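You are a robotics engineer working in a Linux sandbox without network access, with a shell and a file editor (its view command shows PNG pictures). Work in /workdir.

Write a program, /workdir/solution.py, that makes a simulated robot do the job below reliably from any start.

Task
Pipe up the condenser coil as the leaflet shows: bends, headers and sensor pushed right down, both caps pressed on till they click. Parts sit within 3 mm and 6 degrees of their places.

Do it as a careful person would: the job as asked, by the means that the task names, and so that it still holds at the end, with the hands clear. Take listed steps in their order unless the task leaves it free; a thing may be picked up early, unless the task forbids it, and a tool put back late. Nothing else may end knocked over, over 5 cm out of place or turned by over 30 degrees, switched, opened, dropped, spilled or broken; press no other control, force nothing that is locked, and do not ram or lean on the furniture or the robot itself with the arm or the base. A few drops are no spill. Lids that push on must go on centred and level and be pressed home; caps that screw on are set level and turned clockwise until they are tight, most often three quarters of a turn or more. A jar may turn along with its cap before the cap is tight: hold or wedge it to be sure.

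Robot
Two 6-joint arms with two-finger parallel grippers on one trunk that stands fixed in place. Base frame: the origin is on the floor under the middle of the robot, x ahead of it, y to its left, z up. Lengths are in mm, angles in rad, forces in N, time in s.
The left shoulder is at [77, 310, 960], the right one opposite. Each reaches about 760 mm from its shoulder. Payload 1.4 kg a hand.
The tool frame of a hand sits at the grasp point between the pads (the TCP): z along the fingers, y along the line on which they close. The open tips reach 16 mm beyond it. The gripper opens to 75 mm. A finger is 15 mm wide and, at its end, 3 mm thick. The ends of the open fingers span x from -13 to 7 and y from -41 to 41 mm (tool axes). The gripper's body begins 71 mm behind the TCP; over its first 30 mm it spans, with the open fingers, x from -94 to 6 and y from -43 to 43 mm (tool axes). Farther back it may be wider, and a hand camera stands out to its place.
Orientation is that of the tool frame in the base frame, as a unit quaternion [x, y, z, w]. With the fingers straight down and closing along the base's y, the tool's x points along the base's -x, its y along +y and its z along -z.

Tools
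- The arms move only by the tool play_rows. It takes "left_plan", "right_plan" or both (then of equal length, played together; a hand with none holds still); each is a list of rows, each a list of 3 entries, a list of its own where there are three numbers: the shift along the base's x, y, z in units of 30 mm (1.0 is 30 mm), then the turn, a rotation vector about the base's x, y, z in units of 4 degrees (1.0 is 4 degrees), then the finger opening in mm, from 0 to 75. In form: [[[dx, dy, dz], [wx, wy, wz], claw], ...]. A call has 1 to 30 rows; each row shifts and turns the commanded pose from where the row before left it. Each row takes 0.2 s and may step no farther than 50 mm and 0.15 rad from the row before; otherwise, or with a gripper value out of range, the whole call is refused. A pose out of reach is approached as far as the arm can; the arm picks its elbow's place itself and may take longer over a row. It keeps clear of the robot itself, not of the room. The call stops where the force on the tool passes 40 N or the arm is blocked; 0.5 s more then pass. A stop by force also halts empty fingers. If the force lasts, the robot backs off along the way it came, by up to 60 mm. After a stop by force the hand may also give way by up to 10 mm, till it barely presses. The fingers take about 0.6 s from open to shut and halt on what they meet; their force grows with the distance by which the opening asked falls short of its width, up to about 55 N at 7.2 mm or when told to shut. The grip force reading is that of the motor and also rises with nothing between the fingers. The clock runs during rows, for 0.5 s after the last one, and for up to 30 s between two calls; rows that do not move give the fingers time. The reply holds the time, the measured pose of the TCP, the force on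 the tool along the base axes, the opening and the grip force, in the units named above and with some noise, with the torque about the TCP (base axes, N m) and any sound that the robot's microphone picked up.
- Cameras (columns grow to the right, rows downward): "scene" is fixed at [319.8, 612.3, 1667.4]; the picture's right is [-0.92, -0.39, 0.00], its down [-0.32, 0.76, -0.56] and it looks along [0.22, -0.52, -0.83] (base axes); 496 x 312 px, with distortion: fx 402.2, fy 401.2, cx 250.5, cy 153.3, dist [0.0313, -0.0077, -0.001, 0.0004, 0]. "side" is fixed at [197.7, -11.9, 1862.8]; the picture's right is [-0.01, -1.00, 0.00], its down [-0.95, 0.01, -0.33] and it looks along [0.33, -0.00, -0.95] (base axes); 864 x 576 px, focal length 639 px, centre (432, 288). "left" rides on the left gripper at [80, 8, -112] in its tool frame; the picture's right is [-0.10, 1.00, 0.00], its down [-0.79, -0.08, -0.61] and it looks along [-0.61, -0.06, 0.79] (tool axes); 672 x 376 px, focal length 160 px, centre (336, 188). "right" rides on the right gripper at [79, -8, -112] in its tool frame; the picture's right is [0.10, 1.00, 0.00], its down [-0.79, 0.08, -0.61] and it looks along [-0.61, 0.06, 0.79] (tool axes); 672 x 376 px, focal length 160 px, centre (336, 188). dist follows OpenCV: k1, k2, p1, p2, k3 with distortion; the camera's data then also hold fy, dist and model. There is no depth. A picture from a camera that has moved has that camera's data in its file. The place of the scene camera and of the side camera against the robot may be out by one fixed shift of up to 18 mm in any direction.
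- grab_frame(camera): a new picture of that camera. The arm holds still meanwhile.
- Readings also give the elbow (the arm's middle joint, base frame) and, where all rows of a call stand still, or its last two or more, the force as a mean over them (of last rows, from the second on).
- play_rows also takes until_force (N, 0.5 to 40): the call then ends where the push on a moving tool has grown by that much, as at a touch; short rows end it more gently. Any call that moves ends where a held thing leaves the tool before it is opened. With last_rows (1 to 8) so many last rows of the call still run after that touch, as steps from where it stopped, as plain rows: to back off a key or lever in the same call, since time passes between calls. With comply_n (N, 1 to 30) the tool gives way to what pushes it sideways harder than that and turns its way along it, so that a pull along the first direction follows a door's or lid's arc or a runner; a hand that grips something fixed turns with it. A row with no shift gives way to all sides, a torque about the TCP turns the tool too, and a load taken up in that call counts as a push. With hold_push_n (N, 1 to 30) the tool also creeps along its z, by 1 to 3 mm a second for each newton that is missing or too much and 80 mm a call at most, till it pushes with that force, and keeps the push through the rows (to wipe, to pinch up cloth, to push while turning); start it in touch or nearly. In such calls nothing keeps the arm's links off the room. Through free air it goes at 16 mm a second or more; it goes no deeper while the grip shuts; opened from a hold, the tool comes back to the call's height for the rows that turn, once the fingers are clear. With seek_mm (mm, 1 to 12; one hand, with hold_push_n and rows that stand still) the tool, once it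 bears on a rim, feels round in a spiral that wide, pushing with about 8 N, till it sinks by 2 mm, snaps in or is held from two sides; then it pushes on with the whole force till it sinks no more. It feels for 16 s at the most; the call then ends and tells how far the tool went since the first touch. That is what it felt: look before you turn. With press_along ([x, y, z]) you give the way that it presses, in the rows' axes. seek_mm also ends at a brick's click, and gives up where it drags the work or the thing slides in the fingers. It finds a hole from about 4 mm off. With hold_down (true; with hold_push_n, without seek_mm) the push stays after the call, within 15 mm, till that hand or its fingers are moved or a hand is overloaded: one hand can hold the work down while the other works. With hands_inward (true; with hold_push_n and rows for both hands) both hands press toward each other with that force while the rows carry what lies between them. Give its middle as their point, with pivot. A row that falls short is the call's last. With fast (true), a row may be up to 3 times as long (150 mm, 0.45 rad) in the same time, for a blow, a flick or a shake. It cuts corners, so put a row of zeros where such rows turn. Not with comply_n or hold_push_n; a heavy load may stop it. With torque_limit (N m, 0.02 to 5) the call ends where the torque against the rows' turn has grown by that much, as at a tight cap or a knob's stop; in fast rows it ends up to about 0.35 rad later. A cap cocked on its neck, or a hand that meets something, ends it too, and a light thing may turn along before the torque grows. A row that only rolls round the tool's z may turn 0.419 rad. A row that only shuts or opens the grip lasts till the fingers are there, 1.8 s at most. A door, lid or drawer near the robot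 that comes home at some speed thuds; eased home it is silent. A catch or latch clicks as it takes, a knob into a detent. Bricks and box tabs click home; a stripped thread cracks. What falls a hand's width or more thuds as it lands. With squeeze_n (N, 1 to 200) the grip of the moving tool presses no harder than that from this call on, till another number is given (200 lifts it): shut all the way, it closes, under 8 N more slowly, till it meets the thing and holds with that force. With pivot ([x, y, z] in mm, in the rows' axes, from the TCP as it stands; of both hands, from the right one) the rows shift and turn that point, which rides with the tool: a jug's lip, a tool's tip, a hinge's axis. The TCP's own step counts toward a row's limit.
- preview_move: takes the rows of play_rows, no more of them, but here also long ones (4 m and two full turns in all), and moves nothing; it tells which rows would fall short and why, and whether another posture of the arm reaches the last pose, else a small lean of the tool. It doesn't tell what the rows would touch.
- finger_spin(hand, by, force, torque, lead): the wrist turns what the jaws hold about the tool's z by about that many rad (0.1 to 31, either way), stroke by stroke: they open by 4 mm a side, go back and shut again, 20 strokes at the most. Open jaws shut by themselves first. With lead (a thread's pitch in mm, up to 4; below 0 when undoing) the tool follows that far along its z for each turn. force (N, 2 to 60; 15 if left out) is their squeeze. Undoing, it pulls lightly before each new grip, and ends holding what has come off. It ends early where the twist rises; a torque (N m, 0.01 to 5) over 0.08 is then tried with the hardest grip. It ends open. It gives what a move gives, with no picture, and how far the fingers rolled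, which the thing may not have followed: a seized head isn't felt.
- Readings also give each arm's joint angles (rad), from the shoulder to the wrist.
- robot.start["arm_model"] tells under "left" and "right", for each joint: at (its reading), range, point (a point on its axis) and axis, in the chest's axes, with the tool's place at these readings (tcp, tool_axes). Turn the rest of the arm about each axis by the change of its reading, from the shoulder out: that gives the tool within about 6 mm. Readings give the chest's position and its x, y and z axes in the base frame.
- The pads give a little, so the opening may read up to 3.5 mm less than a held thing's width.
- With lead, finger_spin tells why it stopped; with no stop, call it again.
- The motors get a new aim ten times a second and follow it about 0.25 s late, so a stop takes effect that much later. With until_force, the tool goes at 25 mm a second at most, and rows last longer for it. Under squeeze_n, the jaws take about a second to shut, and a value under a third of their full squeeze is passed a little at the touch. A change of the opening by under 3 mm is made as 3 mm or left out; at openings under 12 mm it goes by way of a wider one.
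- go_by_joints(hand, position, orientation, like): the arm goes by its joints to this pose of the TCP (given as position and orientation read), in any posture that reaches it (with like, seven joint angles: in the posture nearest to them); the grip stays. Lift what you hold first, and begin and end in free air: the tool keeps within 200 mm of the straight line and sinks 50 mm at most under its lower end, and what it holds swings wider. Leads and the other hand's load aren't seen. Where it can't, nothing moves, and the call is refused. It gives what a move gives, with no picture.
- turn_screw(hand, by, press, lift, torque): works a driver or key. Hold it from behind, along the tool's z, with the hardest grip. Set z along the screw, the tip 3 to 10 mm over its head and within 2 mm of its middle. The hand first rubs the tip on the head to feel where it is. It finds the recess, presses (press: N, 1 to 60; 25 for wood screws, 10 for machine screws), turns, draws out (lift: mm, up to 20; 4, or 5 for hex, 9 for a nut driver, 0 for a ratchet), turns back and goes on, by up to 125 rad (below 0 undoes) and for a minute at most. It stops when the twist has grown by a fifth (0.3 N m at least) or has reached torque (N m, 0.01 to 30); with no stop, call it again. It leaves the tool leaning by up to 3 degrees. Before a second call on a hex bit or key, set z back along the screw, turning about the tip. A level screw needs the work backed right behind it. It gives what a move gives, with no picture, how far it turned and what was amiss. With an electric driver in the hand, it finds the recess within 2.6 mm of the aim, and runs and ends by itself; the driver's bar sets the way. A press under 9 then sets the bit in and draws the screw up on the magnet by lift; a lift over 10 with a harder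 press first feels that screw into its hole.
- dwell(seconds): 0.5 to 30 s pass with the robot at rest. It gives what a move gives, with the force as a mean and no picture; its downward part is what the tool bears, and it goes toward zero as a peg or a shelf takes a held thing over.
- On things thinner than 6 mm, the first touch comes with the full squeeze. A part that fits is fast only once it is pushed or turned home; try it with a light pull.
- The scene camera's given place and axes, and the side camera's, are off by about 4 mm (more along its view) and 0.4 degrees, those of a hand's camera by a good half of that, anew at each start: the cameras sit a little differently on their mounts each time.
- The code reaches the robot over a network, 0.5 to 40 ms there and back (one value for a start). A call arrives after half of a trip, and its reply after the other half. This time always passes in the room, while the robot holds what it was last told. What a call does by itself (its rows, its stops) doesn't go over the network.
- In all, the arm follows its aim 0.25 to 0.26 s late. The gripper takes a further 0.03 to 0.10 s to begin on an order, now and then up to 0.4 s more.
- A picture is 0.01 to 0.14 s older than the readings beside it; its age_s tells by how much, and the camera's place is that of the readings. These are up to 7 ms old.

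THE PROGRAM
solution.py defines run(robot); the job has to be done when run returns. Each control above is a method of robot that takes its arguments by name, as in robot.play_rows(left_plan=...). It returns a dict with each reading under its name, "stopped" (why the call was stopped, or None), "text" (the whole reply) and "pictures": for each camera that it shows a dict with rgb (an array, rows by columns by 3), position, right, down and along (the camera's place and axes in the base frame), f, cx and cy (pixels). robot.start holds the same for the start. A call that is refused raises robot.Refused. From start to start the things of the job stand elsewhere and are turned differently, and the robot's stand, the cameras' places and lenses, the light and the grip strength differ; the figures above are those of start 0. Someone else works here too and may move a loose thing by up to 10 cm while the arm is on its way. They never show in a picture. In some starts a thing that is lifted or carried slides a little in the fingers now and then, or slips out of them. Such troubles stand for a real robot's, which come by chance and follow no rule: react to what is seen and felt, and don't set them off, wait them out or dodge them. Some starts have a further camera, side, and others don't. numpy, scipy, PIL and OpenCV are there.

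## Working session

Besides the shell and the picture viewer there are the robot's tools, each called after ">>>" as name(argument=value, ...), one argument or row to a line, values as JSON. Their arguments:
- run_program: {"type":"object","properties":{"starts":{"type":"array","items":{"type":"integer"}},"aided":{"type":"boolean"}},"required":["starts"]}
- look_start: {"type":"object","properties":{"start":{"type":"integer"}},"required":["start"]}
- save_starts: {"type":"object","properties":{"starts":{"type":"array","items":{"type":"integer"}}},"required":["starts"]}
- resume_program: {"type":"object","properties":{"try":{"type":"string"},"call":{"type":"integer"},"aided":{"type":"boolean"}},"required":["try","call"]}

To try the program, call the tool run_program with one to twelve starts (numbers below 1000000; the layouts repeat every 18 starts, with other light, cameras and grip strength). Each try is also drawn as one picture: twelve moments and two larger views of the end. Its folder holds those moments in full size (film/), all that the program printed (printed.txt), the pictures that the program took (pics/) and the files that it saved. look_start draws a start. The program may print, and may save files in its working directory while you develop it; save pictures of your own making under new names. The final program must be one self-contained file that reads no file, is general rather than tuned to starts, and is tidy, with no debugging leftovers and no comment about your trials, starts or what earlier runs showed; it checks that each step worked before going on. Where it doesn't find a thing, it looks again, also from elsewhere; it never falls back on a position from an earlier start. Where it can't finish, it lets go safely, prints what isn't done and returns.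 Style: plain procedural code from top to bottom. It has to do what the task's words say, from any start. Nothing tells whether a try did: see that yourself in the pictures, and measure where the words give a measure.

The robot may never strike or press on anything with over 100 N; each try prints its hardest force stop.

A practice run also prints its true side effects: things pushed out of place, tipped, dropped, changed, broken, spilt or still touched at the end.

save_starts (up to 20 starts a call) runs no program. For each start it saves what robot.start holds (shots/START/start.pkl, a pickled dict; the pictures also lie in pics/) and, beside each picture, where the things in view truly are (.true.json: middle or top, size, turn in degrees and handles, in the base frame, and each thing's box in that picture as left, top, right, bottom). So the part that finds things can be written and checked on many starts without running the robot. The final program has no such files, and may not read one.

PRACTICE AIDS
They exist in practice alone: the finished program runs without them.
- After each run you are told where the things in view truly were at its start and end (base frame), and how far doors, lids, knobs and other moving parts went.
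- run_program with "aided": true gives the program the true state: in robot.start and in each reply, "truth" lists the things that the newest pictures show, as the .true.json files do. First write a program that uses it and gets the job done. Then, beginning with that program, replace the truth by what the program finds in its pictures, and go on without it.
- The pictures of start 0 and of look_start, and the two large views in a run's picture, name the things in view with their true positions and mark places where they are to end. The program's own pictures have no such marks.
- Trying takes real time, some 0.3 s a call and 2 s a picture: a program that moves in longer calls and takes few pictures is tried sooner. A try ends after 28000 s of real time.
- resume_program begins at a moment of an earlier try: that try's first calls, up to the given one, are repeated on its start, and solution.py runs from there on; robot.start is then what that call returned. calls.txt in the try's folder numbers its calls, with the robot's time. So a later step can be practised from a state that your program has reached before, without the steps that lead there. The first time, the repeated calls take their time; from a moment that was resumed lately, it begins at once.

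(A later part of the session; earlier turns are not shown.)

```bash
cd /workdir; ls; wc -l p/*.py; cat mk.sh; cat p/a_head.py p/b_shapes.py
```

```text
__pycache__
coil0.json
crop.py
dev0.py
kin0.py
ld.py
lg.py
mk.sh
mock.py
mont.py
notes.txt
p
pics
pl.py
plot.py
runs
shots
shp.py
solution.py
src
start0
t1.py
t10.py
t11.py
t12.py
t13.py
t14.py
t15.py
t16.py
t17.py
t18.py
t19.py
t2.py
t20.py
t21.py
t22.py
t23.py
t24.py
t3.py
t4.py
t5.py
t6.py
t7.py
t8.py
t9.py
v
   76 p/a_head.py
   88 p/b_shapes.py
  175 p/c_vision.py
  213 p/d_arm.py
  144 p/e_move.py
  173 p/f_survey.py
  136 p/g_grasp.py
  225 p/h_work.py
  104 p/i_rake.py
   99 p/k_job.py
  112 p/x1.py
   21 p/x2.py
   52 p/x3.py
   58 p/x4.py
   21 p/x5.py
   65 p/x6.py
   10 p/x7.py
   10 p/x8.py
   19 p/x_dev.py
   25 p/x_lib.py
 1826 total
#!/bin/sh
cd /workdir/p && cat [a-w]_*.py "$@" > ../solution.py && python3 -m py_compile ../solution.py
"""Pipe up the condenser coil: bends, headers, caps and sensor, in the leaflet's order.

Lengths are in mm and poses are 4x4 matrices. Everything is reckoned in a world frame that is tied to the
coil: each hand picture that shows the coil also refines a model of how that arm differs from its readings.
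"""
from types import SimpleNamespace

import cv2
import numpy as np
from scipy.spatial.transform import Rotation

S = SimpleNamespace()  # the robot, its last readings, the arms' state and the things found


class Trouble(Exception):
    """A step did not work, so things have to be looked at afresh."""


# ---------------------------------------------------------------- poses

def frame(R=np.eye(3), p=(0, 0, 0)):
    T = np.eye(4)
    T[:3, :3], T[:3, 3] = R, p
    return T


def turn(axis, angle):
    c, s = np.cos(angle), np.sin(angle)
    rows = {'x': [[1, 0, 0], [0, c, -s], [0, s, c]], 'y': [[c, 0, s], [0, 1, 0], [-s, 0, c]],
            'z': [[c, -s, 0], [s, c, 0], [0, 0, 1]]}
    return np.array(rows[axis])


def at(x, y, z, yaw=0):
    return frame(turn('z', np.radians(yaw)), (x, y, z))


def up(z):
    return frame(p=(0, 0, z))


def inv(T):
    return frame(T[:3, :3].T, -T[:3, :3].T @ T[:3, 3])


def carry(T, X):
    return np.asarray(X, float) @ T[:3, :3].T + T[:3, 3]


def twist(v):
    return frame(Rotation.from_rotvec(v[3:]).as_matrix(), v[:3])


def untwist(T):
    return np.r_[T[:3, 3], Rotation.from_matrix(T[:3, :3]).as_rotvec()]


def adjoint(T):
    """Turns a small twist in the axes of T into the same motion in the axes that T is given in."""
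    R = T[:3, :3]
    return np.block([[R, np.cross(T[:3, 3], R.T).T], [np.zeros((3, 3)), R]])


def spread(*sigma):
    """Covariance of a pose from three lengths and three angles in degrees."""
    return np.diag(np.r_[sigma[:3], np.radians(sigma[3:])] ** 2)


def yaw_of(T):
    return np.degrees(np.arctan2(T[1, 0], T[0, 0]))


def lean_of(T):
    return np.degrees(np.arccos(np.clip(T[2, 2], -1, 1)))


# ---------------------------------------------------------------- shapes: lists of (colour, corners of a convex piece)

GREY, COPPER, RED, BLUE, YELLOW, BLACK, SLATE, HIDDEN = range(8)
COLOUR = np.array([[150, 150, 146], [150, 98, 58], [165, 42, 42], [45, 95, 175], [190, 175, 30],
                   [50, 50, 50], [75, 90, 110], [60, 60, 60]], float)
TABLE, MOUTH, BLOCK = 740.0, 853.5, 755.0  # heights of the table, the coil's tube mouths and the holders
PITCH, ROW, PLATE = 38.1, 33.0, -17.7
MOUTHS = np.array([[(1 - row) * ROW, (3.75 - col - (row == 1) / 2) * PITCH, 0] for row in range(3) for col in range(8)])
WELL = np.array([30.0, -166.9, 5.5])
RINGS = [(RED, MOUTHS[0]), (RED, MOUTHS[4]), (BLUE, MOUTHS[19]), (BLUE, MOUTHS[23]), (YELLOW, WELL * [1, 1, 0])]


def ring(centre, radius, axis=(0, 0, 1), n=28):
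    axis = np.array(axis, float)
    u = np.cross(axis, [0, 1, 0] if abs(axis[1]) < 0.9 else [1, 0, 0])
    u /= np.linalg.norm(u)
    t = np.arange(n) * 2 * np.pi / n
    return np.add(centre, 1.004 * radius * (np.outer(np.cos(t), u) + np.outer(np.sin(t), np.cross(axis, u))))


def loft(colour, sections):
    return [(colour, np.vstack(pair)) for pair in zip(sections, sections[1:])]


def turned(colour, profile, origin=(0, 0, 0), axis=(0, 0, 1)):
    return loft(colour, [ring(np.add(origin, np.multiply(axis, z)), r, axis) for z, r in profile])


def box(colour, low, high):
    return [(colour, np.array([[x, y, z] for x in (low[0], high[0]) for y in (low[1], high[1])
                               for z in (low[2], high[2])], float))]


def moved(shape, T):
    return [(colour, carry(T, X)) for colour, X in shape]


def coil_shape():
    shape = [(colour, ring(centre + [0, 0, PLATE], 13.3)) for colour, centre in RINGS]
    for centre in MOUTHS:
        shape += turned(COPPER, [(0, 8.9), (-3, 7.15), (-13.4, 7.15), (PLATE, 6.2)], centre)
    return shape + turned(COPPER, [(0, 5.5), (PLATE - WELL[2], 5.5)], WELL)


def bend_shape():
    r, half, straight = 6.35, PITCH / 2, 17.6
    arc = [ring((half * np.cos(a), 0, straight + half * np.sin(a)), r, (-np.sin(a), 0, np.cos(a)))
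           for a in np.linspace(0, np.pi, 13)]
    return loft(COPPER, [ring((half, 0, 0), r)] + arc + [ring((-half, 0, 0), r)])


def header_shape(colour, r, stub):
    shape = turned(COPPER, [(60, stub), (75, stub), (96, stub)])
    for s in (1, -1):
        shape += turned(COPPER, [(0, 6.35), (15, 6.35), (35, 6.35), (60, 6.35)], (s * 2 * PITCH, 0, 0))
        for paint, stations in ((COPPER, (0, 13, 25.5)), (colour, (25.5, 40, 55.5)), (COPPER, (55.5, 72, 89))):
            shape += turned(paint, [(s * x, r) for x in stations], (0, 0, 60), (1, 0, 0))
    return shape


FINGER = np.array([[16, 3, -8, 3.5, 3], [0, 4.4, -21, 5.6, 5.5], [-28, 6, -43, 14, 10], [-52, 7, -69, 24, 16],
                   [-60, 7, -94, 26, 16]])  # z, front x, back x, thickness at the front and at the back


def gripper_shape(opening):
    y = opening / 2
    shape = box(HIDDEN, (-94, -43, -90), (6, 43, -60)) + box(HIDDEN, (-100, -y - 30, -62), (6, y + 30, -51))
    for s in (1, -1):
        shape += loft(BLACK, [np.array([[f, s * y, z], [f, s * (y + t), z], [b, s * (y + u), z], [b, s * y, z]])
                              for z, f, b, t, u in FINGER[:4]])
    return shape + turned(HIDDEN, [(-85, 30), (-150, 30)], (-44, 0, 0))


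COIL = coil_shape()
COIL_BODY = [piece for x, y, z in ((53, 183, PLATE), (66, 203, -77), (68, 217, -103))
             for piece in box(GREY, (-x, -y, TABLE - MOUTH), (x, y, z))]
LEAFLET = box(GREY, (135, -200, TABLE - MOUTH), (400, 235, 100))
SHAPES = {
    'bend': bend_shape(),
    'inlet header': header_shape(RED, 9.5, 7.9),
    'outlet header': header_shape(BLUE, 7.94, 6.35),
    'red cap': turned(RED, [(0, 11), (17.2, 10), (18, 9.2)]),
    'blue cap': turned(BLUE, [(0, 9.3), (17.2, 8.3), (18, 7.5)]),
    'sensor': (turned(GREY, [(0, 3), (24.6, 3)]) + turned(YELLOW, [(24.6, 6.5), (26, 7.9), (45.6, 7.9), (47, 6.5)])
               + turned(BLACK, [(47, 5), (53.4, 5), (54, 4.4)])),
}
```

```bash
cd /workdir; cat p/c_vision.py p/d_arm.py p/e_move.py
```

```text
# ---------------------------------------------------------------- fitting shapes to pictures

def view(picture):
    U, _, V = np.linalg.svd(np.array([picture['right'], picture['down'], picture['along']]).T)
    return SimpleNamespace(T=frame(U @ V, picture['position']), rgb=picture['rgb'].astype(np.float32), blind=[],
                           f=np.array([picture['f'], picture.get('fy', picture['f'])]), dist=picture.get('dist'),
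                           c=np.array([picture['cx'], picture['cy']]) - 0.5)


def pixels(v, X):
    """Where points given in the camera's axes appear in its picture."""
    x = X[..., :2] / np.maximum(X[..., 2:], 1.0)
    if v.dist is not None:
        k1, k2, p1, p2, k3 = v.dist
        a, b, r = x[..., 0], x[..., 1], np.minimum((x * x).sum(-1), 2)
        g = 1 + k1 * r + k2 * r ** 2 + k3 * r ** 3
        x = np.stack([a * g + 2 * p1 * a * b + p2 * (r + 2 * a * a), b * g + p1 * (r + 2 * b * b) + 2 * p2 * a * b], -1)
    return x * v.f + v.c


def sample(image, uv):
    flat = uv.reshape(-1, uv.shape[-2], 2).astype(np.float32)
    parts = [cv2.remap(image, flat[k:k + 30000], None, cv2.INTER_LINEAR, borderMode=cv2.BORDER_REPLICATE)
             for k in range(0, len(flat), 30000)]
    return np.concatenate(parts).reshape(uv.shape[:-1] + image.shape[2:])


def paint(v, shape, T, others, fine):
    """A map of the colour expected at each pixel (plus 16 on the shape itself), and the shape's piece outlines."""
    h, w = v.rgb.shape[:2]
    W, pieces = inv(v.T), []
    for own, group, A in ((1, shape, W @ T), (0, [*others, *v.blind], W)):
        for colour, X in group:
            C = carry(A, X)
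            uv = pixels(v, C)
            if C[:, 2].min() < 12 or (uv.max(0) < 0).any() or (uv.min(0) > (w, h)).any():
                continue
            k = cv2.convexHull(uv.astype(np.float32), returnPoints=False)[:, 0]
            flat = np.ptp(X[:, 2]) < 1e-6
            pieces.append((np.linalg.norm(C.mean(0)) + 1000 * flat, own, colour, X[k], uv[k]))
    pieces.sort(key=lambda piece: -piece[0])
    label = np.zeros((h * fine, w * fine), np.uint8)
    for _, own, colour, _, uv in pieces:
        cv2.fillConvexPoly(label, np.round(((uv + 0.5) * fine - 0.5) * 16).astype(np.int32), colour + 16 * own, 8, 4)
    return label, [piece[2:] for piece in pieces if piece[1] and piece[2] != GREY]


def outline(v, shape, T, others=(), fine=3):
    """Visible edge points, one to a pixel: rows of point (3), pixel (2), normal (2), colour inside and outside."""
    label, hulls = paint(v, shape, T, others, fine)
    rows = [np.zeros((0, 8))]
    for colour, X, uv in hulls:
        side = np.roll(uv, -1, 0) - uv
        length = np.hypot(*side.T) + 1e-9
        run = np.r_[0, np.cumsum(length)]
        t = np.arange(0.5, run[-1], 1.0)
        k = np.searchsorted(run, t) - 1
        a = ((t - run[k]) / length[k])[:, None]
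        rows.append(np.c_[X[k] * (1 - a) + np.roll(X, -1, 0)[k] * a, uv[k] + side[k] * a,
                          side[k, 1] / length[k], -side[k, 0] / length[k], np.full(len(k), colour)])
    o = np.vstack(rows)
    o = o[((o[:, 3:5] > 4) & (o[:, 3:5] < np.array(v.rgb.shape[1::-1]) - 5)).all(1)]
    steps = np.array([-1.6, -0.6, 0.7, 1.5, 2.3])[:, None, None]
    across = ((o[:, 3:5] + steps * o[:, 5:7] + 0.5) * fine).astype(int)
    seen = label[across[..., 1], across[..., 0]]
    beyond = seen[2] % 16
    clean = (seen[:2] == o[:, 7] + 16).all(0) & (seen[2:] % 16 == beyond).all(0) & (beyond != o[:, 7]) & (beyond != HIDDEN)
    return np.c_[o, beyond][clean]


def contrast(o):
    """The change of hue expected across each edge point, or of brightness where the hue is alike."""
    step = COLOUR[o[:, 7].astype(int)] - COLOUR[o[:, 8].astype(int)]
    hue = step - step.mean(1, keepdims=True)
    size = np.linalg.norm(hue, axis=1, keepdims=True)
    return np.where(size > 35, hue / np.maximum(size, 1), np.sign(step.mean(1, keepdims=True)) / 4)


def edges(v, o, reach):
    """How far along its normal each edge point truly lies, and how strong the edge is there."""
    d = np.arange(-reach - 1, reach + 1.01, 0.5)
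    spots = (o[:, None, 3:5] + d[:, None] * o[:, None, 5:7]).astype(np.float32)
    profile = cv2.remap(v.rgb, spots, None, cv2.INTER_CUBIC, borderMode=cv2.BORDER_REPLICATE)
    g = np.einsum('nkc,nc->nk', profile[:, :-2] - profile[:, 2:], contrast(o))
    k = np.argmax(g[:, 1:-1] * np.exp(-0.5 * (d[2:-2] / reach) ** 2), 1) + 1
    a, b, c = (g[np.arange(len(g)), k + step] for step in (-1, 0, 1))
    return d[k + 1] + 0.25 * np.clip((a - c) / np.minimum(a - 2 * b + c, -1e-6), -2, 2), b


def edge_motion(v, T, o):
    """How each edge point moves along its normal with a twist of the shape, and with a swelling of the outline."""
    A = inv(v.T) @ T
    C, n = carry(A, o[:, :3]), o[:, 5:7] * v.f
    g = np.c_[n / C[:, 2:], -(n * C[:, :2]).sum(1) / C[:, 2] ** 2] @ A[:3, :3]
    return np.c_[g, np.cross(o[:, :3], g), np.ones(len(o))]


def fit(views, shape, T, cov, reaches=(4, 3, 2, 1.5, 1.5), others=(), expected=None):
    """Refine a pose from its outlines. cov is the doubt about the expected pose (T if none), in the shape's axes."""
    expected = T if expected is None else expected
    prior = np.zeros((7, 7))
    prior[:6, :6], prior[6, 6] = np.linalg.inv(cov), 1 / 0.15 ** 2
    for reach in reaches:
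        seen = [(v, o) for v, o in ((v, outline(v, shape, T, others)) for v in views) if len(o)]
        if not seen:
            return SimpleNamespace(T=expected, cov=cov, score=0.0, count=0, points=0)
        d, strength = np.hstack([edges(v, o, reach) for v, o in seen])
        J = np.vstack([edge_motion(v, T, o) for v, o in seen])
        x, x0 = np.zeros(7), np.r_[untwist(inv(T) @ expected), 0]
        for _ in range(5):
            w = np.clip((strength - 2) / 8, 0, 1) / (1 + ((d - J @ x) / (reach / 5)) ** 2) * 2 / reach ** 2
            H = J.T @ (J * w[:, None]) + prior
            x = np.linalg.solve(H, J.T @ (w * d) + prior @ x0)
        T = T @ twist(x[:6])
    good = (abs(d - J @ x) < 0.6) & (strength > 4)
    return SimpleNamespace(T=T, cov=np.linalg.inv(H)[:6, :6], score=good.mean(), count=good.sum(), points=len(good))


def grid(span, step):
    axes = [np.arange(-(s // step), s // step + 1) * step for s in span]
    return np.stack(np.meshgrid(*axes), -1).reshape(-1, len(span))


def search(v, shape, T, cov, span, step=2, others=(), tries=3):
    """Fit a shape that may lie as far as span from T along each of the world's axes."""
    o = outline(v, shape, T, others)
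    if len(o) < 10:
        return fit([v], shape, T, cov, others=others)
    o = o[::max(1, len(o) // 200)]
    shifts, soft, n = grid(span, step) @ T[:3, :3], cv2.GaussianBlur(v.rgb, (0, 0), 1.5), 1.5 * o[:, 5:7]
    uv = pixels(v, carry(inv(v.T) @ T, o[:, :3] + shifts[:, None]))
    merit = np.clip(((sample(soft, uv - n) - sample(soft, uv + n)) * contrast(o)).sum(2), -20, 20).mean(1)
    fits = []
    for _ in range(tries):
        best = shifts[merit.argmax()]
        merit[np.linalg.norm(shifts - best, axis=1) < 2.5 * step] = -99
        fits.append(fit([v], shape, T @ frame(p=best), cov, (4, 3, 3, 2, 1.5, 1.5), others, T))
    return max(fits, key=worth)


def worth(f):
    return f.count * f.score


def hue(rgb):
    return 3 * (rgb - rgb.mean(-1, keepdims=True)) / (rgb.sum(-1, keepdims=True) + 30)


def likeness(v):
    """For each pixel and each colour up to SLATE, how much the pixel looks like it (0 to 1)."""
    if not hasattr(v, 'like'):
        h = cv2.GaussianBlur(hue(v.rgb), (0, 0), 0.6)
        h -= np.median(h[::4, ::4].reshape(-1, 3), 0)
        size, ideal = np.linalg.norm(h, axis=-1, keepdims=True), hue(COLOUR[:HIDDEN])
        full = np.maximum(np.linalg.norm(ideal, axis=1), 0.1)
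        angle = np.arccos(np.clip(h @ ideal.T / (size + 1e-6) / full, -1, 1))
        v.like = (np.clip(size / full * 2.5 - 0.3, 0, 1) * np.exp(-0.5 * (angle / 0.27) ** 2)).astype(np.float32)
        v.like[..., GREY] = 1 - v.like[..., COPPER:BLACK].max(-1)
        v.like[..., BLUE] *= np.clip(size[..., 0] / full[BLUE] * 4 - 1.4, 0, 1)
    return v.like


def spot_coil(v, centre, span, yaws):
    """A rough pose of the coil, from where its mouths and its five coloured rings match the picture."""
    marks = [(COPPER, m + [0, 0, -5]) for m in MOUTHS] + [(GREY, m + [0, PITCH / 2, -12]) for m in MOUTHS]
    marks += [(colour, p) for colour, c in RINGS for p in ring(c + [0, 0, PLATE], 10.5, n=10)]
    colours, points = np.array([m[0] for m in marks]), np.array([m[1] for m in marks])
    places, found = centre + grid(span, 3), []
    for yaw in yaws:
        uv = pixels(v, carry(inv(v.T), places[:, None] + carry(at(0, 0, 0, yaw), points)))
        merit = sum(sample(np.ascontiguousarray(likeness(v)[..., c]), uv[:, colours == c]).sum(1) for c in set(colours))
        found.append((merit.max(), at(*places[merit.argmax()], yaw)))
    return max(found, key=lambda f: f[0])[1]


# ---------------------------------------------------------------- the arms

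SIDE = {'left': 1, 'right': -1}
UPPER, FORE, WRIST, HAND, OFFSET = 264.0, 252.2, 73.85, 166.45, 43.85
LOW = np.array([-2.583, -1.535, 0.24, -1.535, 0.035, -2.059])
HIGH = np.array([3.019, 2.059, 3.054, 1.535, 3.106, 2.059])
STIFFNESS = np.array([80, 80, 80, 10, 10, 10]) * 1000.0  # N mm per rad
FRICTION = np.radians([0.35, 0.75, 0.8, 0.5, 0.4, 0.5])  # how far a joint trails its command
PLAY = np.radians([0.15, 0.04, 0.01, 0.01, 0.02, 0.03])  # how far a link trails its motor
FLEX = np.radians([0, 0.14, -0.14, 0.54, 1.53, 0]) / 1000  # how far a link sags, per N mm of a 1 kg hand
# The unknowns of an arm: joint offsets, the pose of its base and the pose of its camera on the hand.
USUAL = np.r_[np.radians([0, 0, 0.7, 0, 0, 0]), 0, 0, 0, np.radians([0, -1.05, 0]), np.zeros(6)]
DOUBT = np.r_[np.radians([0.5, 0.4, 0.5, 1.5, 1.5, 2]), 14, 14, 3, np.radians([0.3, 0.3, 0.4]),
              2, 1.7, 1.5, np.radians([0.2, 0.2, 0.2])]
SCATTER = spread(0.4, 0.4, 0.35, 0.1, 0.1, 0.08)  # what the model leaves unexplained, at the tool


def shoulder(hand):
    return np.array([60, 300 * SIDE[hand], 960.0])


def bearing_of(hand, T):
    return np.degrees(np.arctan2(*(T[:3, 3] - shoulder(hand))[1::-1]))


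def forward(hand, q):
    s, pitch = SIDE[hand], q[1] + q[2] + q[3]
    slopes, links = np.array([q[1], q[1] + q[2] - 0.24, pitch]), np.array([UPPER, FORE, WRIST])
    A = turn('z', -s * q[0])
    R = A @ turn('y', pitch) @ turn('x', -s * (q[4] - np.pi / 2)) @ turn('z', -s * q[5])
    return frame(R, shoulder(hand) + A @ [20 + links @ np.sin(slopes), 0, links @ np.cos(slopes)] + R @ [OFFSET, 0, HAND])


def inverse(hand, T):
    """Joint angles for one pose or many, and the margin left to the arm's limits (mm or degrees)."""
    s, R = SIDE[hand], T[..., :3, :3]
    w = T[..., :3, 3] - R @ [OFFSET, 0, HAND] - shoulder(hand)
    bearing = np.arctan2(w[..., 1], w[..., 0])
    c, n = np.cos(bearing)[..., None], np.sin(bearing)[..., None]
    ahead, aside = c * R[..., 0, :] + n * R[..., 1, :], c * R[..., 1, :] - n * R[..., 0, :]
    pitch = np.arctan2(ahead[..., 2], R[..., 2, 2]) % (2 * np.pi)
    r, h = np.hypot(w[..., 0], w[..., 1]) - 20 - WRIST * np.sin(pitch), w[..., 2] - WRIST * np.cos(pitch)
    elbow = np.arccos(np.clip((r * r + h * h - UPPER ** 2 - FORE ** 2) / (2 * UPPER * FORE), -1, 1))
    lift = np.arctan2(r, h) - np.arctan2(FORE * np.sin(elbow), UPPER + FORE * np.cos(elbow))
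    q = np.stack([-s * bearing, lift, elbow + 0.24, pitch - lift - elbow - 0.24,
                  np.pi / 2 + s * np.arcsin(np.clip(aside[..., 2], -1, 1)), -s * np.arctan2(aside[..., 0], aside[..., 1])], -1)
    room = np.degrees(np.minimum(q - LOW, HIGH - q))[..., [0, 1, 3, 4, 5]].min(-1)
    return q, np.minimum(UPPER + FORE - np.hypot(r, h), room)


def jacobian(hand, q):
    """The tool's twist, in its own axes, for each joint."""
    back = inv(forward(hand, q))
    return np.array([untwist(back @ forward(hand, q + step)) for step in 1e-5 * np.eye(6)]).T / 1e-5


def torques(hand, q, force, point=(0, 0, 0)):
    """The joint torques of a force (base axes) at a point of the tool."""
    force = forward(hand, q)[:3, :3].T @ force
    return jacobian(hand, q).T @ np.r_[force, np.cross(point, force)]


def pointing(x, y, z, bearing, tilt, roll=0):
    """A tool pose whose fingers lean from straight down towards a bearing; at roll 0 the camera is underneath."""
    return frame(turn('z', np.radians(bearing)) @ turn('y', np.radians(180 - tilt)) @ turn('z', np.radians(roll)), (x, y, z))


def read_pose(hand):
    q = np.delete(np.array(S.reading[hand + '_joint angles']), 2)
    return frame(forward(hand, q)[:3, :3], S.reading[hand + '_position'])


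def set_up_arm(hand):
    T = read_pose(hand)
    q = inverse(hand, T)[0]
    S.arms[hand] = SimpleNamespace(
        q=q, command=T, opening=75.0, held=None, model=USUAL.copy(), cov=np.diag(DOUBT ** 2), drift=np.eye(4),
        mount=inv(T) @ view(S.reading['pictures'][hand]).T, slack=np.zeros(6), settled=0)


def base_error(hand):
    pivot = frame(p=shoulder(hand))
    return pivot @ twist(S.arms[hand].model[6:12]) @ inv(pivot)


def joint_error(hand, q):
    arm = S.arms[hand]
    return arm.model[:6] + FLEX * torques(hand, q, [0, 0, -9.81], (-44, 0, -120)) - PLAY * arm.slack


def tool_pose(hand, q=None):
    """Where the tool truly is at these joint readings."""
    q = S.arms[hand].q if q is None else q
    return base_error(hand) @ forward(hand, q + joint_error(hand, q)) @ S.arms[hand].drift


def camera_mount(hand):
    return S.arms[hand].mount @ twist(S.arms[hand].model[12:])


def joints_for(hand, T):
    """The joint readings at which the tool truly is at T."""
    q = inverse(hand, inv(base_error(hand)) @ T @ inv(S.arms[hand].drift))[0]
    return q - joint_error(hand, q - joint_error(hand, q))


def margin(hand, T):
    return inverse(hand, inv(base_error(hand)) @ T)[1]


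def take_reading(reading):
    S.reading = reading
    S.heard += [line for line in reading['text'].split('\n') if line.startswith('heard')]
    for hand, arm in S.arms.items():
        arm.q = inverse(hand, read_pose(hand))[0]
        arm.slack = np.clip((commanded(hand) - arm.q) / np.radians(0.1), -1, 1)


def commanded(hand):
    return inverse(hand, S.arms[hand].command)[0]


def play(hand, joints, opening=None, **options):
    """Command these joint angles, one row each. Returns why the call was stopped, if it was."""
    arm = S.arms[hand]
    arm.opening = arm.opening if opening is None else float(opening)
    for first in range(0, len(joints), 30):
        rows, aim = [], arm.command
        for q in joints[first:first + 30]:
            T = forward(hand, np.clip(q, LOW + [0, 0, 0.05, 0, 0, 0], HIGH))
            T[:3, 3] = aim[:3, 3] + (T[:3, 3] - aim[:3, 3]).round(1)  # as the robot rounds it
            spin = Rotation.from_matrix(T[:3, :3] @ aim[:3, :3].T).as_rotvec(degrees=True)
            rows.append([((T[:3, 3] - aim[:3, 3]) / 30).tolist(), (spin / 4).tolist(), arm.opening])
            aim = T
        try:
            reading = S.robot.play_rows(**{hand + '_plan': rows}, **options)
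        except S.robot.Refused as refusal:
            raise Trouble(f'a move was refused ({refusal})')
        arm.command = aim
        take_reading(reading)
        if S.reading['stopped']:
            arm.command, arm.settled = read_pose(hand), 0
            note('STOP', S.reading['stopped'][:110])
            return S.reading['stopped']
    return None


def steps(hand, q0, q1, length=30, angle=0.11):
    """Joint angles from q0 to q1, so close that no row moves or turns the tool by more than is given."""
    count = 1
    while True:
        way = np.linspace(q0, q1, count + 1)
        poses = [forward(hand, q) for q in way]
        moves = np.array([untwist(inv(a) @ b) for a, b in zip(poses, poses[1:])])
        excess = max(np.linalg.norm(moves[:, :3], axis=1).max() / length, np.linalg.norm(moves[:, 3:], axis=1).max() / angle)
        if excess <= 1:
            return list(way[1:])
        count = max(count + 1, int(count * excess))


def glance(hand):
    """A picture from a hand's camera, placed by the arm's model."""
    arm = S.arms[hand]
    v = view(S.robot.grab_frame(camera=hand)['pictures'][hand])
    arm.q, arm.drift = inverse(hand, v.T @ inv(arm.mount))[0], np.eye(4)
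    place_view(hand, v)
    return v


def look(hand):
    """A glance. If it shows the coil, its place and the arm's model are corrected by that."""
    arm, v = S.arms[hand], glance(hand)
    mount = camera_mount(hand)
    A = np.hstack([jacobian(hand, arm.q), adjoint(inv(tool_pose(hand)) @ frame(p=shoulder(hand))), adjoint(mount)])
    to_coil = -adjoint(inv(S.coil) @ tool_pose(hand))
    A = to_coil @ A
    cov = A @ arm.cov @ A.T + to_coil @ SCATTER @ to_coil.T
    others = standing() + held_shape(hand, v.T)
    if np.trace(cov[:3, :3]) > 6 ** 2:
        start = spot_coil(v, S.coil[:3, 3], (48, 48, 24), [yaw_of(S.coil)])
        found = fit([v], COIL, start, cov, (6, 5, 4, 3, 2, 2, 1.5, 1.5), others, S.coil)
    else:
        found = fit([v], COIL, S.coil, cov, (3, 2, 1.5, 1.5), others)
    v.anchored = found.score > 0.55 and found.count > 100
    if v.anchored:
        gain = arm.cov @ A.T @ np.linalg.inv(cov)
        arm.model = arm.model + gain @ untwist(inv(S.coil) @ found.T)
        arm.cov = arm.cov - gain @ (cov - found.cov) @ gain.T
        arm.drift = inv(tool_pose(hand)) @ S.coil @ inv(found.T) @ v.T @ inv(camera_mount(hand))
        place_view(hand, v)
    return v


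def place_view(hand, v):
    T = tool_pose(hand)
    v.T, v.blind = T @ camera_mount(hand), moved(gripper_shape(S.reading[hand + '_width']), T)


def standing(skip=()):
    """The pieces of all parts that are not in a hand, in the world's axes."""
    parts = [part for part in S.parts if part.T is not None and not any(part is other for other in skip)]
    return [piece for part in parts for piece in moved(part.shape, part.T)]


def scenery(skip=()):
    return standing(skip) + moved(COIL + COIL_BODY, S.coil) + S.fixtures


def held_shape(hand, camera):
    part = S.arms[hand].held
    return moved(part.shape, camera @ part.grip) if part else []


# ---------------------------------------------------------------- moving without touching

CORNER, CELL, CELLS = np.array([100, -750]), 2.0, (450, 750)
GAPS = (0, 2, 4, 6, 8, 12)
TREMOR = np.radians([0.3, 0.95, -0.85, 0.3, -0.35, 0.35])  # about each joint's friction, phased so that the tool moves little


def gripper_points(opening):
    """Points on the fingers, the body and the camera, in the tool's axes."""
    points = []
    for z in np.r_[16:-20:-4, -20:-61:-8]:
        front, back, t, u = (np.interp(-z, -FINGER[:, 0], column) for column in FINGER[:, 1:].T)
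        for a in np.linspace(0, 1, int((front - back) / 8) + 2):
            points += [[front + (back - front) * a, s * (opening / 2 + y), z] for y in (0, t + (u - t) * a) for s in (1, -1)]
    points += [[x, y, z] for x in np.linspace(-94, 6, 9) for y in np.linspace(-43, 43, 8) for z in (-68, -85)
               if z == -68 or x in (-94, 6) or abs(y) == 43]
    points += [p for z in (-105, -130, -160, -190, -220) for p in ring((-44, 0, z), 30, n=12)]
    points += [[x, 0, z] for x in range(-10, 80, 10) for z in (-130, -120)]
    camera = np.array([[0, 1, 0], [-0.79, 0, -0.61], [-0.61, 0, 0.79]])
    points += [[80, 0, -112] + np.array([a, b, c]) @ camera for a in np.linspace(-24, 24, 7) for b in (-16, -8, 0, 8, 16)
               for c in (-32, -24, -16, -8, 0) if b == -16 or c == 0]
    return np.array(points)


def relief(skip=(), extra=()):
    """Height maps of the table with all that is on it, grown by each of the GAPS."""
    heights = np.full(CELLS, TABLE, np.float32)
    pieces = scenery(skip) + moved(LEAFLET, S.coil) + list(extra)
    for _, X in sorted(pieces, key=lambda piece: piece[1][:, 2].max()):
        uv = ((X[:, :2] - CORNER)[:, ::-1] / CELL * 16).astype(np.int32)
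        cv2.fillConvexPoly(heights, cv2.convexHull(uv), float(X[:, 2].max()), 8, 4)
    return [cv2.dilate(heights, cv2.getStructuringElement(cv2.MORPH_ELLIPSE, (gap + 1, gap + 1))) + gap for gap in GAPS]


def clearance(maps, poses, points):
    """For each tool pose, the widest of the GAPS that the points keep, or -5 if they touch."""
    W = np.einsum('nij,kj->nki', poses[:, :3, :3], points) + poses[:, None, :3, 3]
    i, j = np.moveaxis(np.clip(np.round((W[..., :2] - CORNER) / CELL).astype(int), 0, np.array(CELLS) - 1), -1, 0)
    gaps = np.full(len(poses), -5.0)
    for gap, heights in zip(GAPS, maps):
        gaps[(W[..., 2] > heights[i, j]).all(1)] = gap
    return gaps


def hand_points(hand):
    arm = S.arms[hand]
    load = [X[::4] for _, X in held_shape(hand, camera_mount(hand))]
    return np.vstack([gripper_points(max(arm.opening, S.reading[hand + '_width']))] + load)


def rest_pose(hand):
    return pointing(330, 370 * SIDE[hand], 1010, 0, 10)


def raised(hand, T, height):
    """T lifted by that height, and drawn towards the shoulder as far as is needed to stay in reach."""
    inward = (shoulder(hand) - T[:3, 3]) * [1, 1, 0]
    options = np.array([frame(p=inward / np.linalg.norm(inward) * d + [0, 0, height]) @ T for d in range(0, 200, 10)])
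    return options[np.argmax(margin(hand, options) > 3)]


def travel(hand, T, opening=None):
    """Take the tool to T through free air, by the lowest way that keeps clear of everything."""
    arm, maps = S.arms[hand], relief()
    points, here = hand_points(hand), tool_pose(hand)
    best = None
    for first, last in sorted(((a, b) for a in (0, 30, 70, 120, 200) for b in (0, 30, 70, 120, 200)), key=sum):
        stops = [raised(hand, pose, height) for pose, height in ((here, first), (T, last)) if height] + [T]
        way = [commanded(hand)]
        for stop in stops:
            way += steps(hand, way[-1], joints_for(hand, stop))
        error = base_error(hand), joint_error(hand, way[-1])
        fine = np.array([error[0] @ forward(hand, q + error[1]) for a, b in zip(way, way[1:]) for q in np.linspace(a, b, 5)[1:]])
        gaps = np.minimum(clearance(maps, fine, points), clearance(maps, up(-8) @ fine, points) + 6)
        from_ends = np.minimum(*(np.linalg.norm(fine[:, :3, 3] - end[:3, 3], axis=1) for end in (here, T)))
        lack = np.maximum(np.minimum(from_ends / 3 - 5, 12) - gaps, 0).sum()
        if best is None or lack < best[0]:
            best = lack, way[1:]
        if lack == 0:
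            break
    arm.drift, arm.settled = np.eye(4), 0
    if best[0] > 0: note('lack', best[0])
    if play(hand, eased(best[1]), opening):
        raise Trouble('a move was stopped')


def use(hand):
    """Park the hand that was last at work, unless it is this one."""
    if S.busy not in (hand, None):
        travel(S.busy, rest_pose(S.busy))
    S.busy = hand


def eased(way):
    """The same way with a gentle end."""
    return way if len(way) < 2 else way[:-1] + [0.4 * way[-2] + 0.6 * way[-1], 0.1 * way[-2] + 0.9 * way[-1], way[-1]]


def trembling(way, first, last):
    sizes = np.linspace(first, last, len(way))
    return [q + (-1) ** k * size * TREMOR for k, (q, size) in enumerate(zip(way, sizes))]


def glide(hand, T, step=3, force=0, point=(0, 0, 0)):
    """A short straight move. A tremor that fades at its end keeps the joints from sticking short of T.

    With a force, each joint is commanded as far ahead as it will yield when that point of the tool presses down.
    """
    arm = S.arms[hand]
    arm.slack = np.zeros(6)
    goal = joints_for(hand, T)
    goal = goal + torques(hand, goal, [0, 0, -force], point) / STIFFNESS
    way = steps(hand, commanded(hand), goal, step, 0.04)
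    way = way + [goal] * (len(way) % 2)
    stopped = play(hand, trembling(way, 1.4, 1.8) + trembling([goal] * 14, 1.8, 0.6) + [goal])
    arm.slack = np.zeros(6)
    return stopped


def miss(hand, T, point):
    return carry(tool_pose(hand), point) - carry(T, point)


def settle(hand, T, point, within=1.5, tries=4, height=4):
    """Glide to T in free air. Where the arm comes to rest is taken for its command, which cancels its sag."""
    arm = S.arms[hand]
    if margin(hand, T) < -2:
        raise Trouble('a pose is out of reach')
    for _ in range(tries):
        if glide(hand, T) or np.linalg.norm(miss(hand, T, point)) > 30:
            raise Trouble('the arm is held up')
        trust, arm.settled = max(0.9 / (1 + arm.settled), 0.3), arm.settled + 1
        arm.command = forward(hand, arm.q * trust + commanded(hand) * (1 - trust))
        error = miss(hand, T, point)
        note('settle', error)
        if np.hypot(*error[:2]) < within and abs(error[2]) < height:
            break


def set_fingers(hand, opening):
    play(hand, [commanded(hand)] * 2, opening)
    return S.reading[hand + '_width']
```

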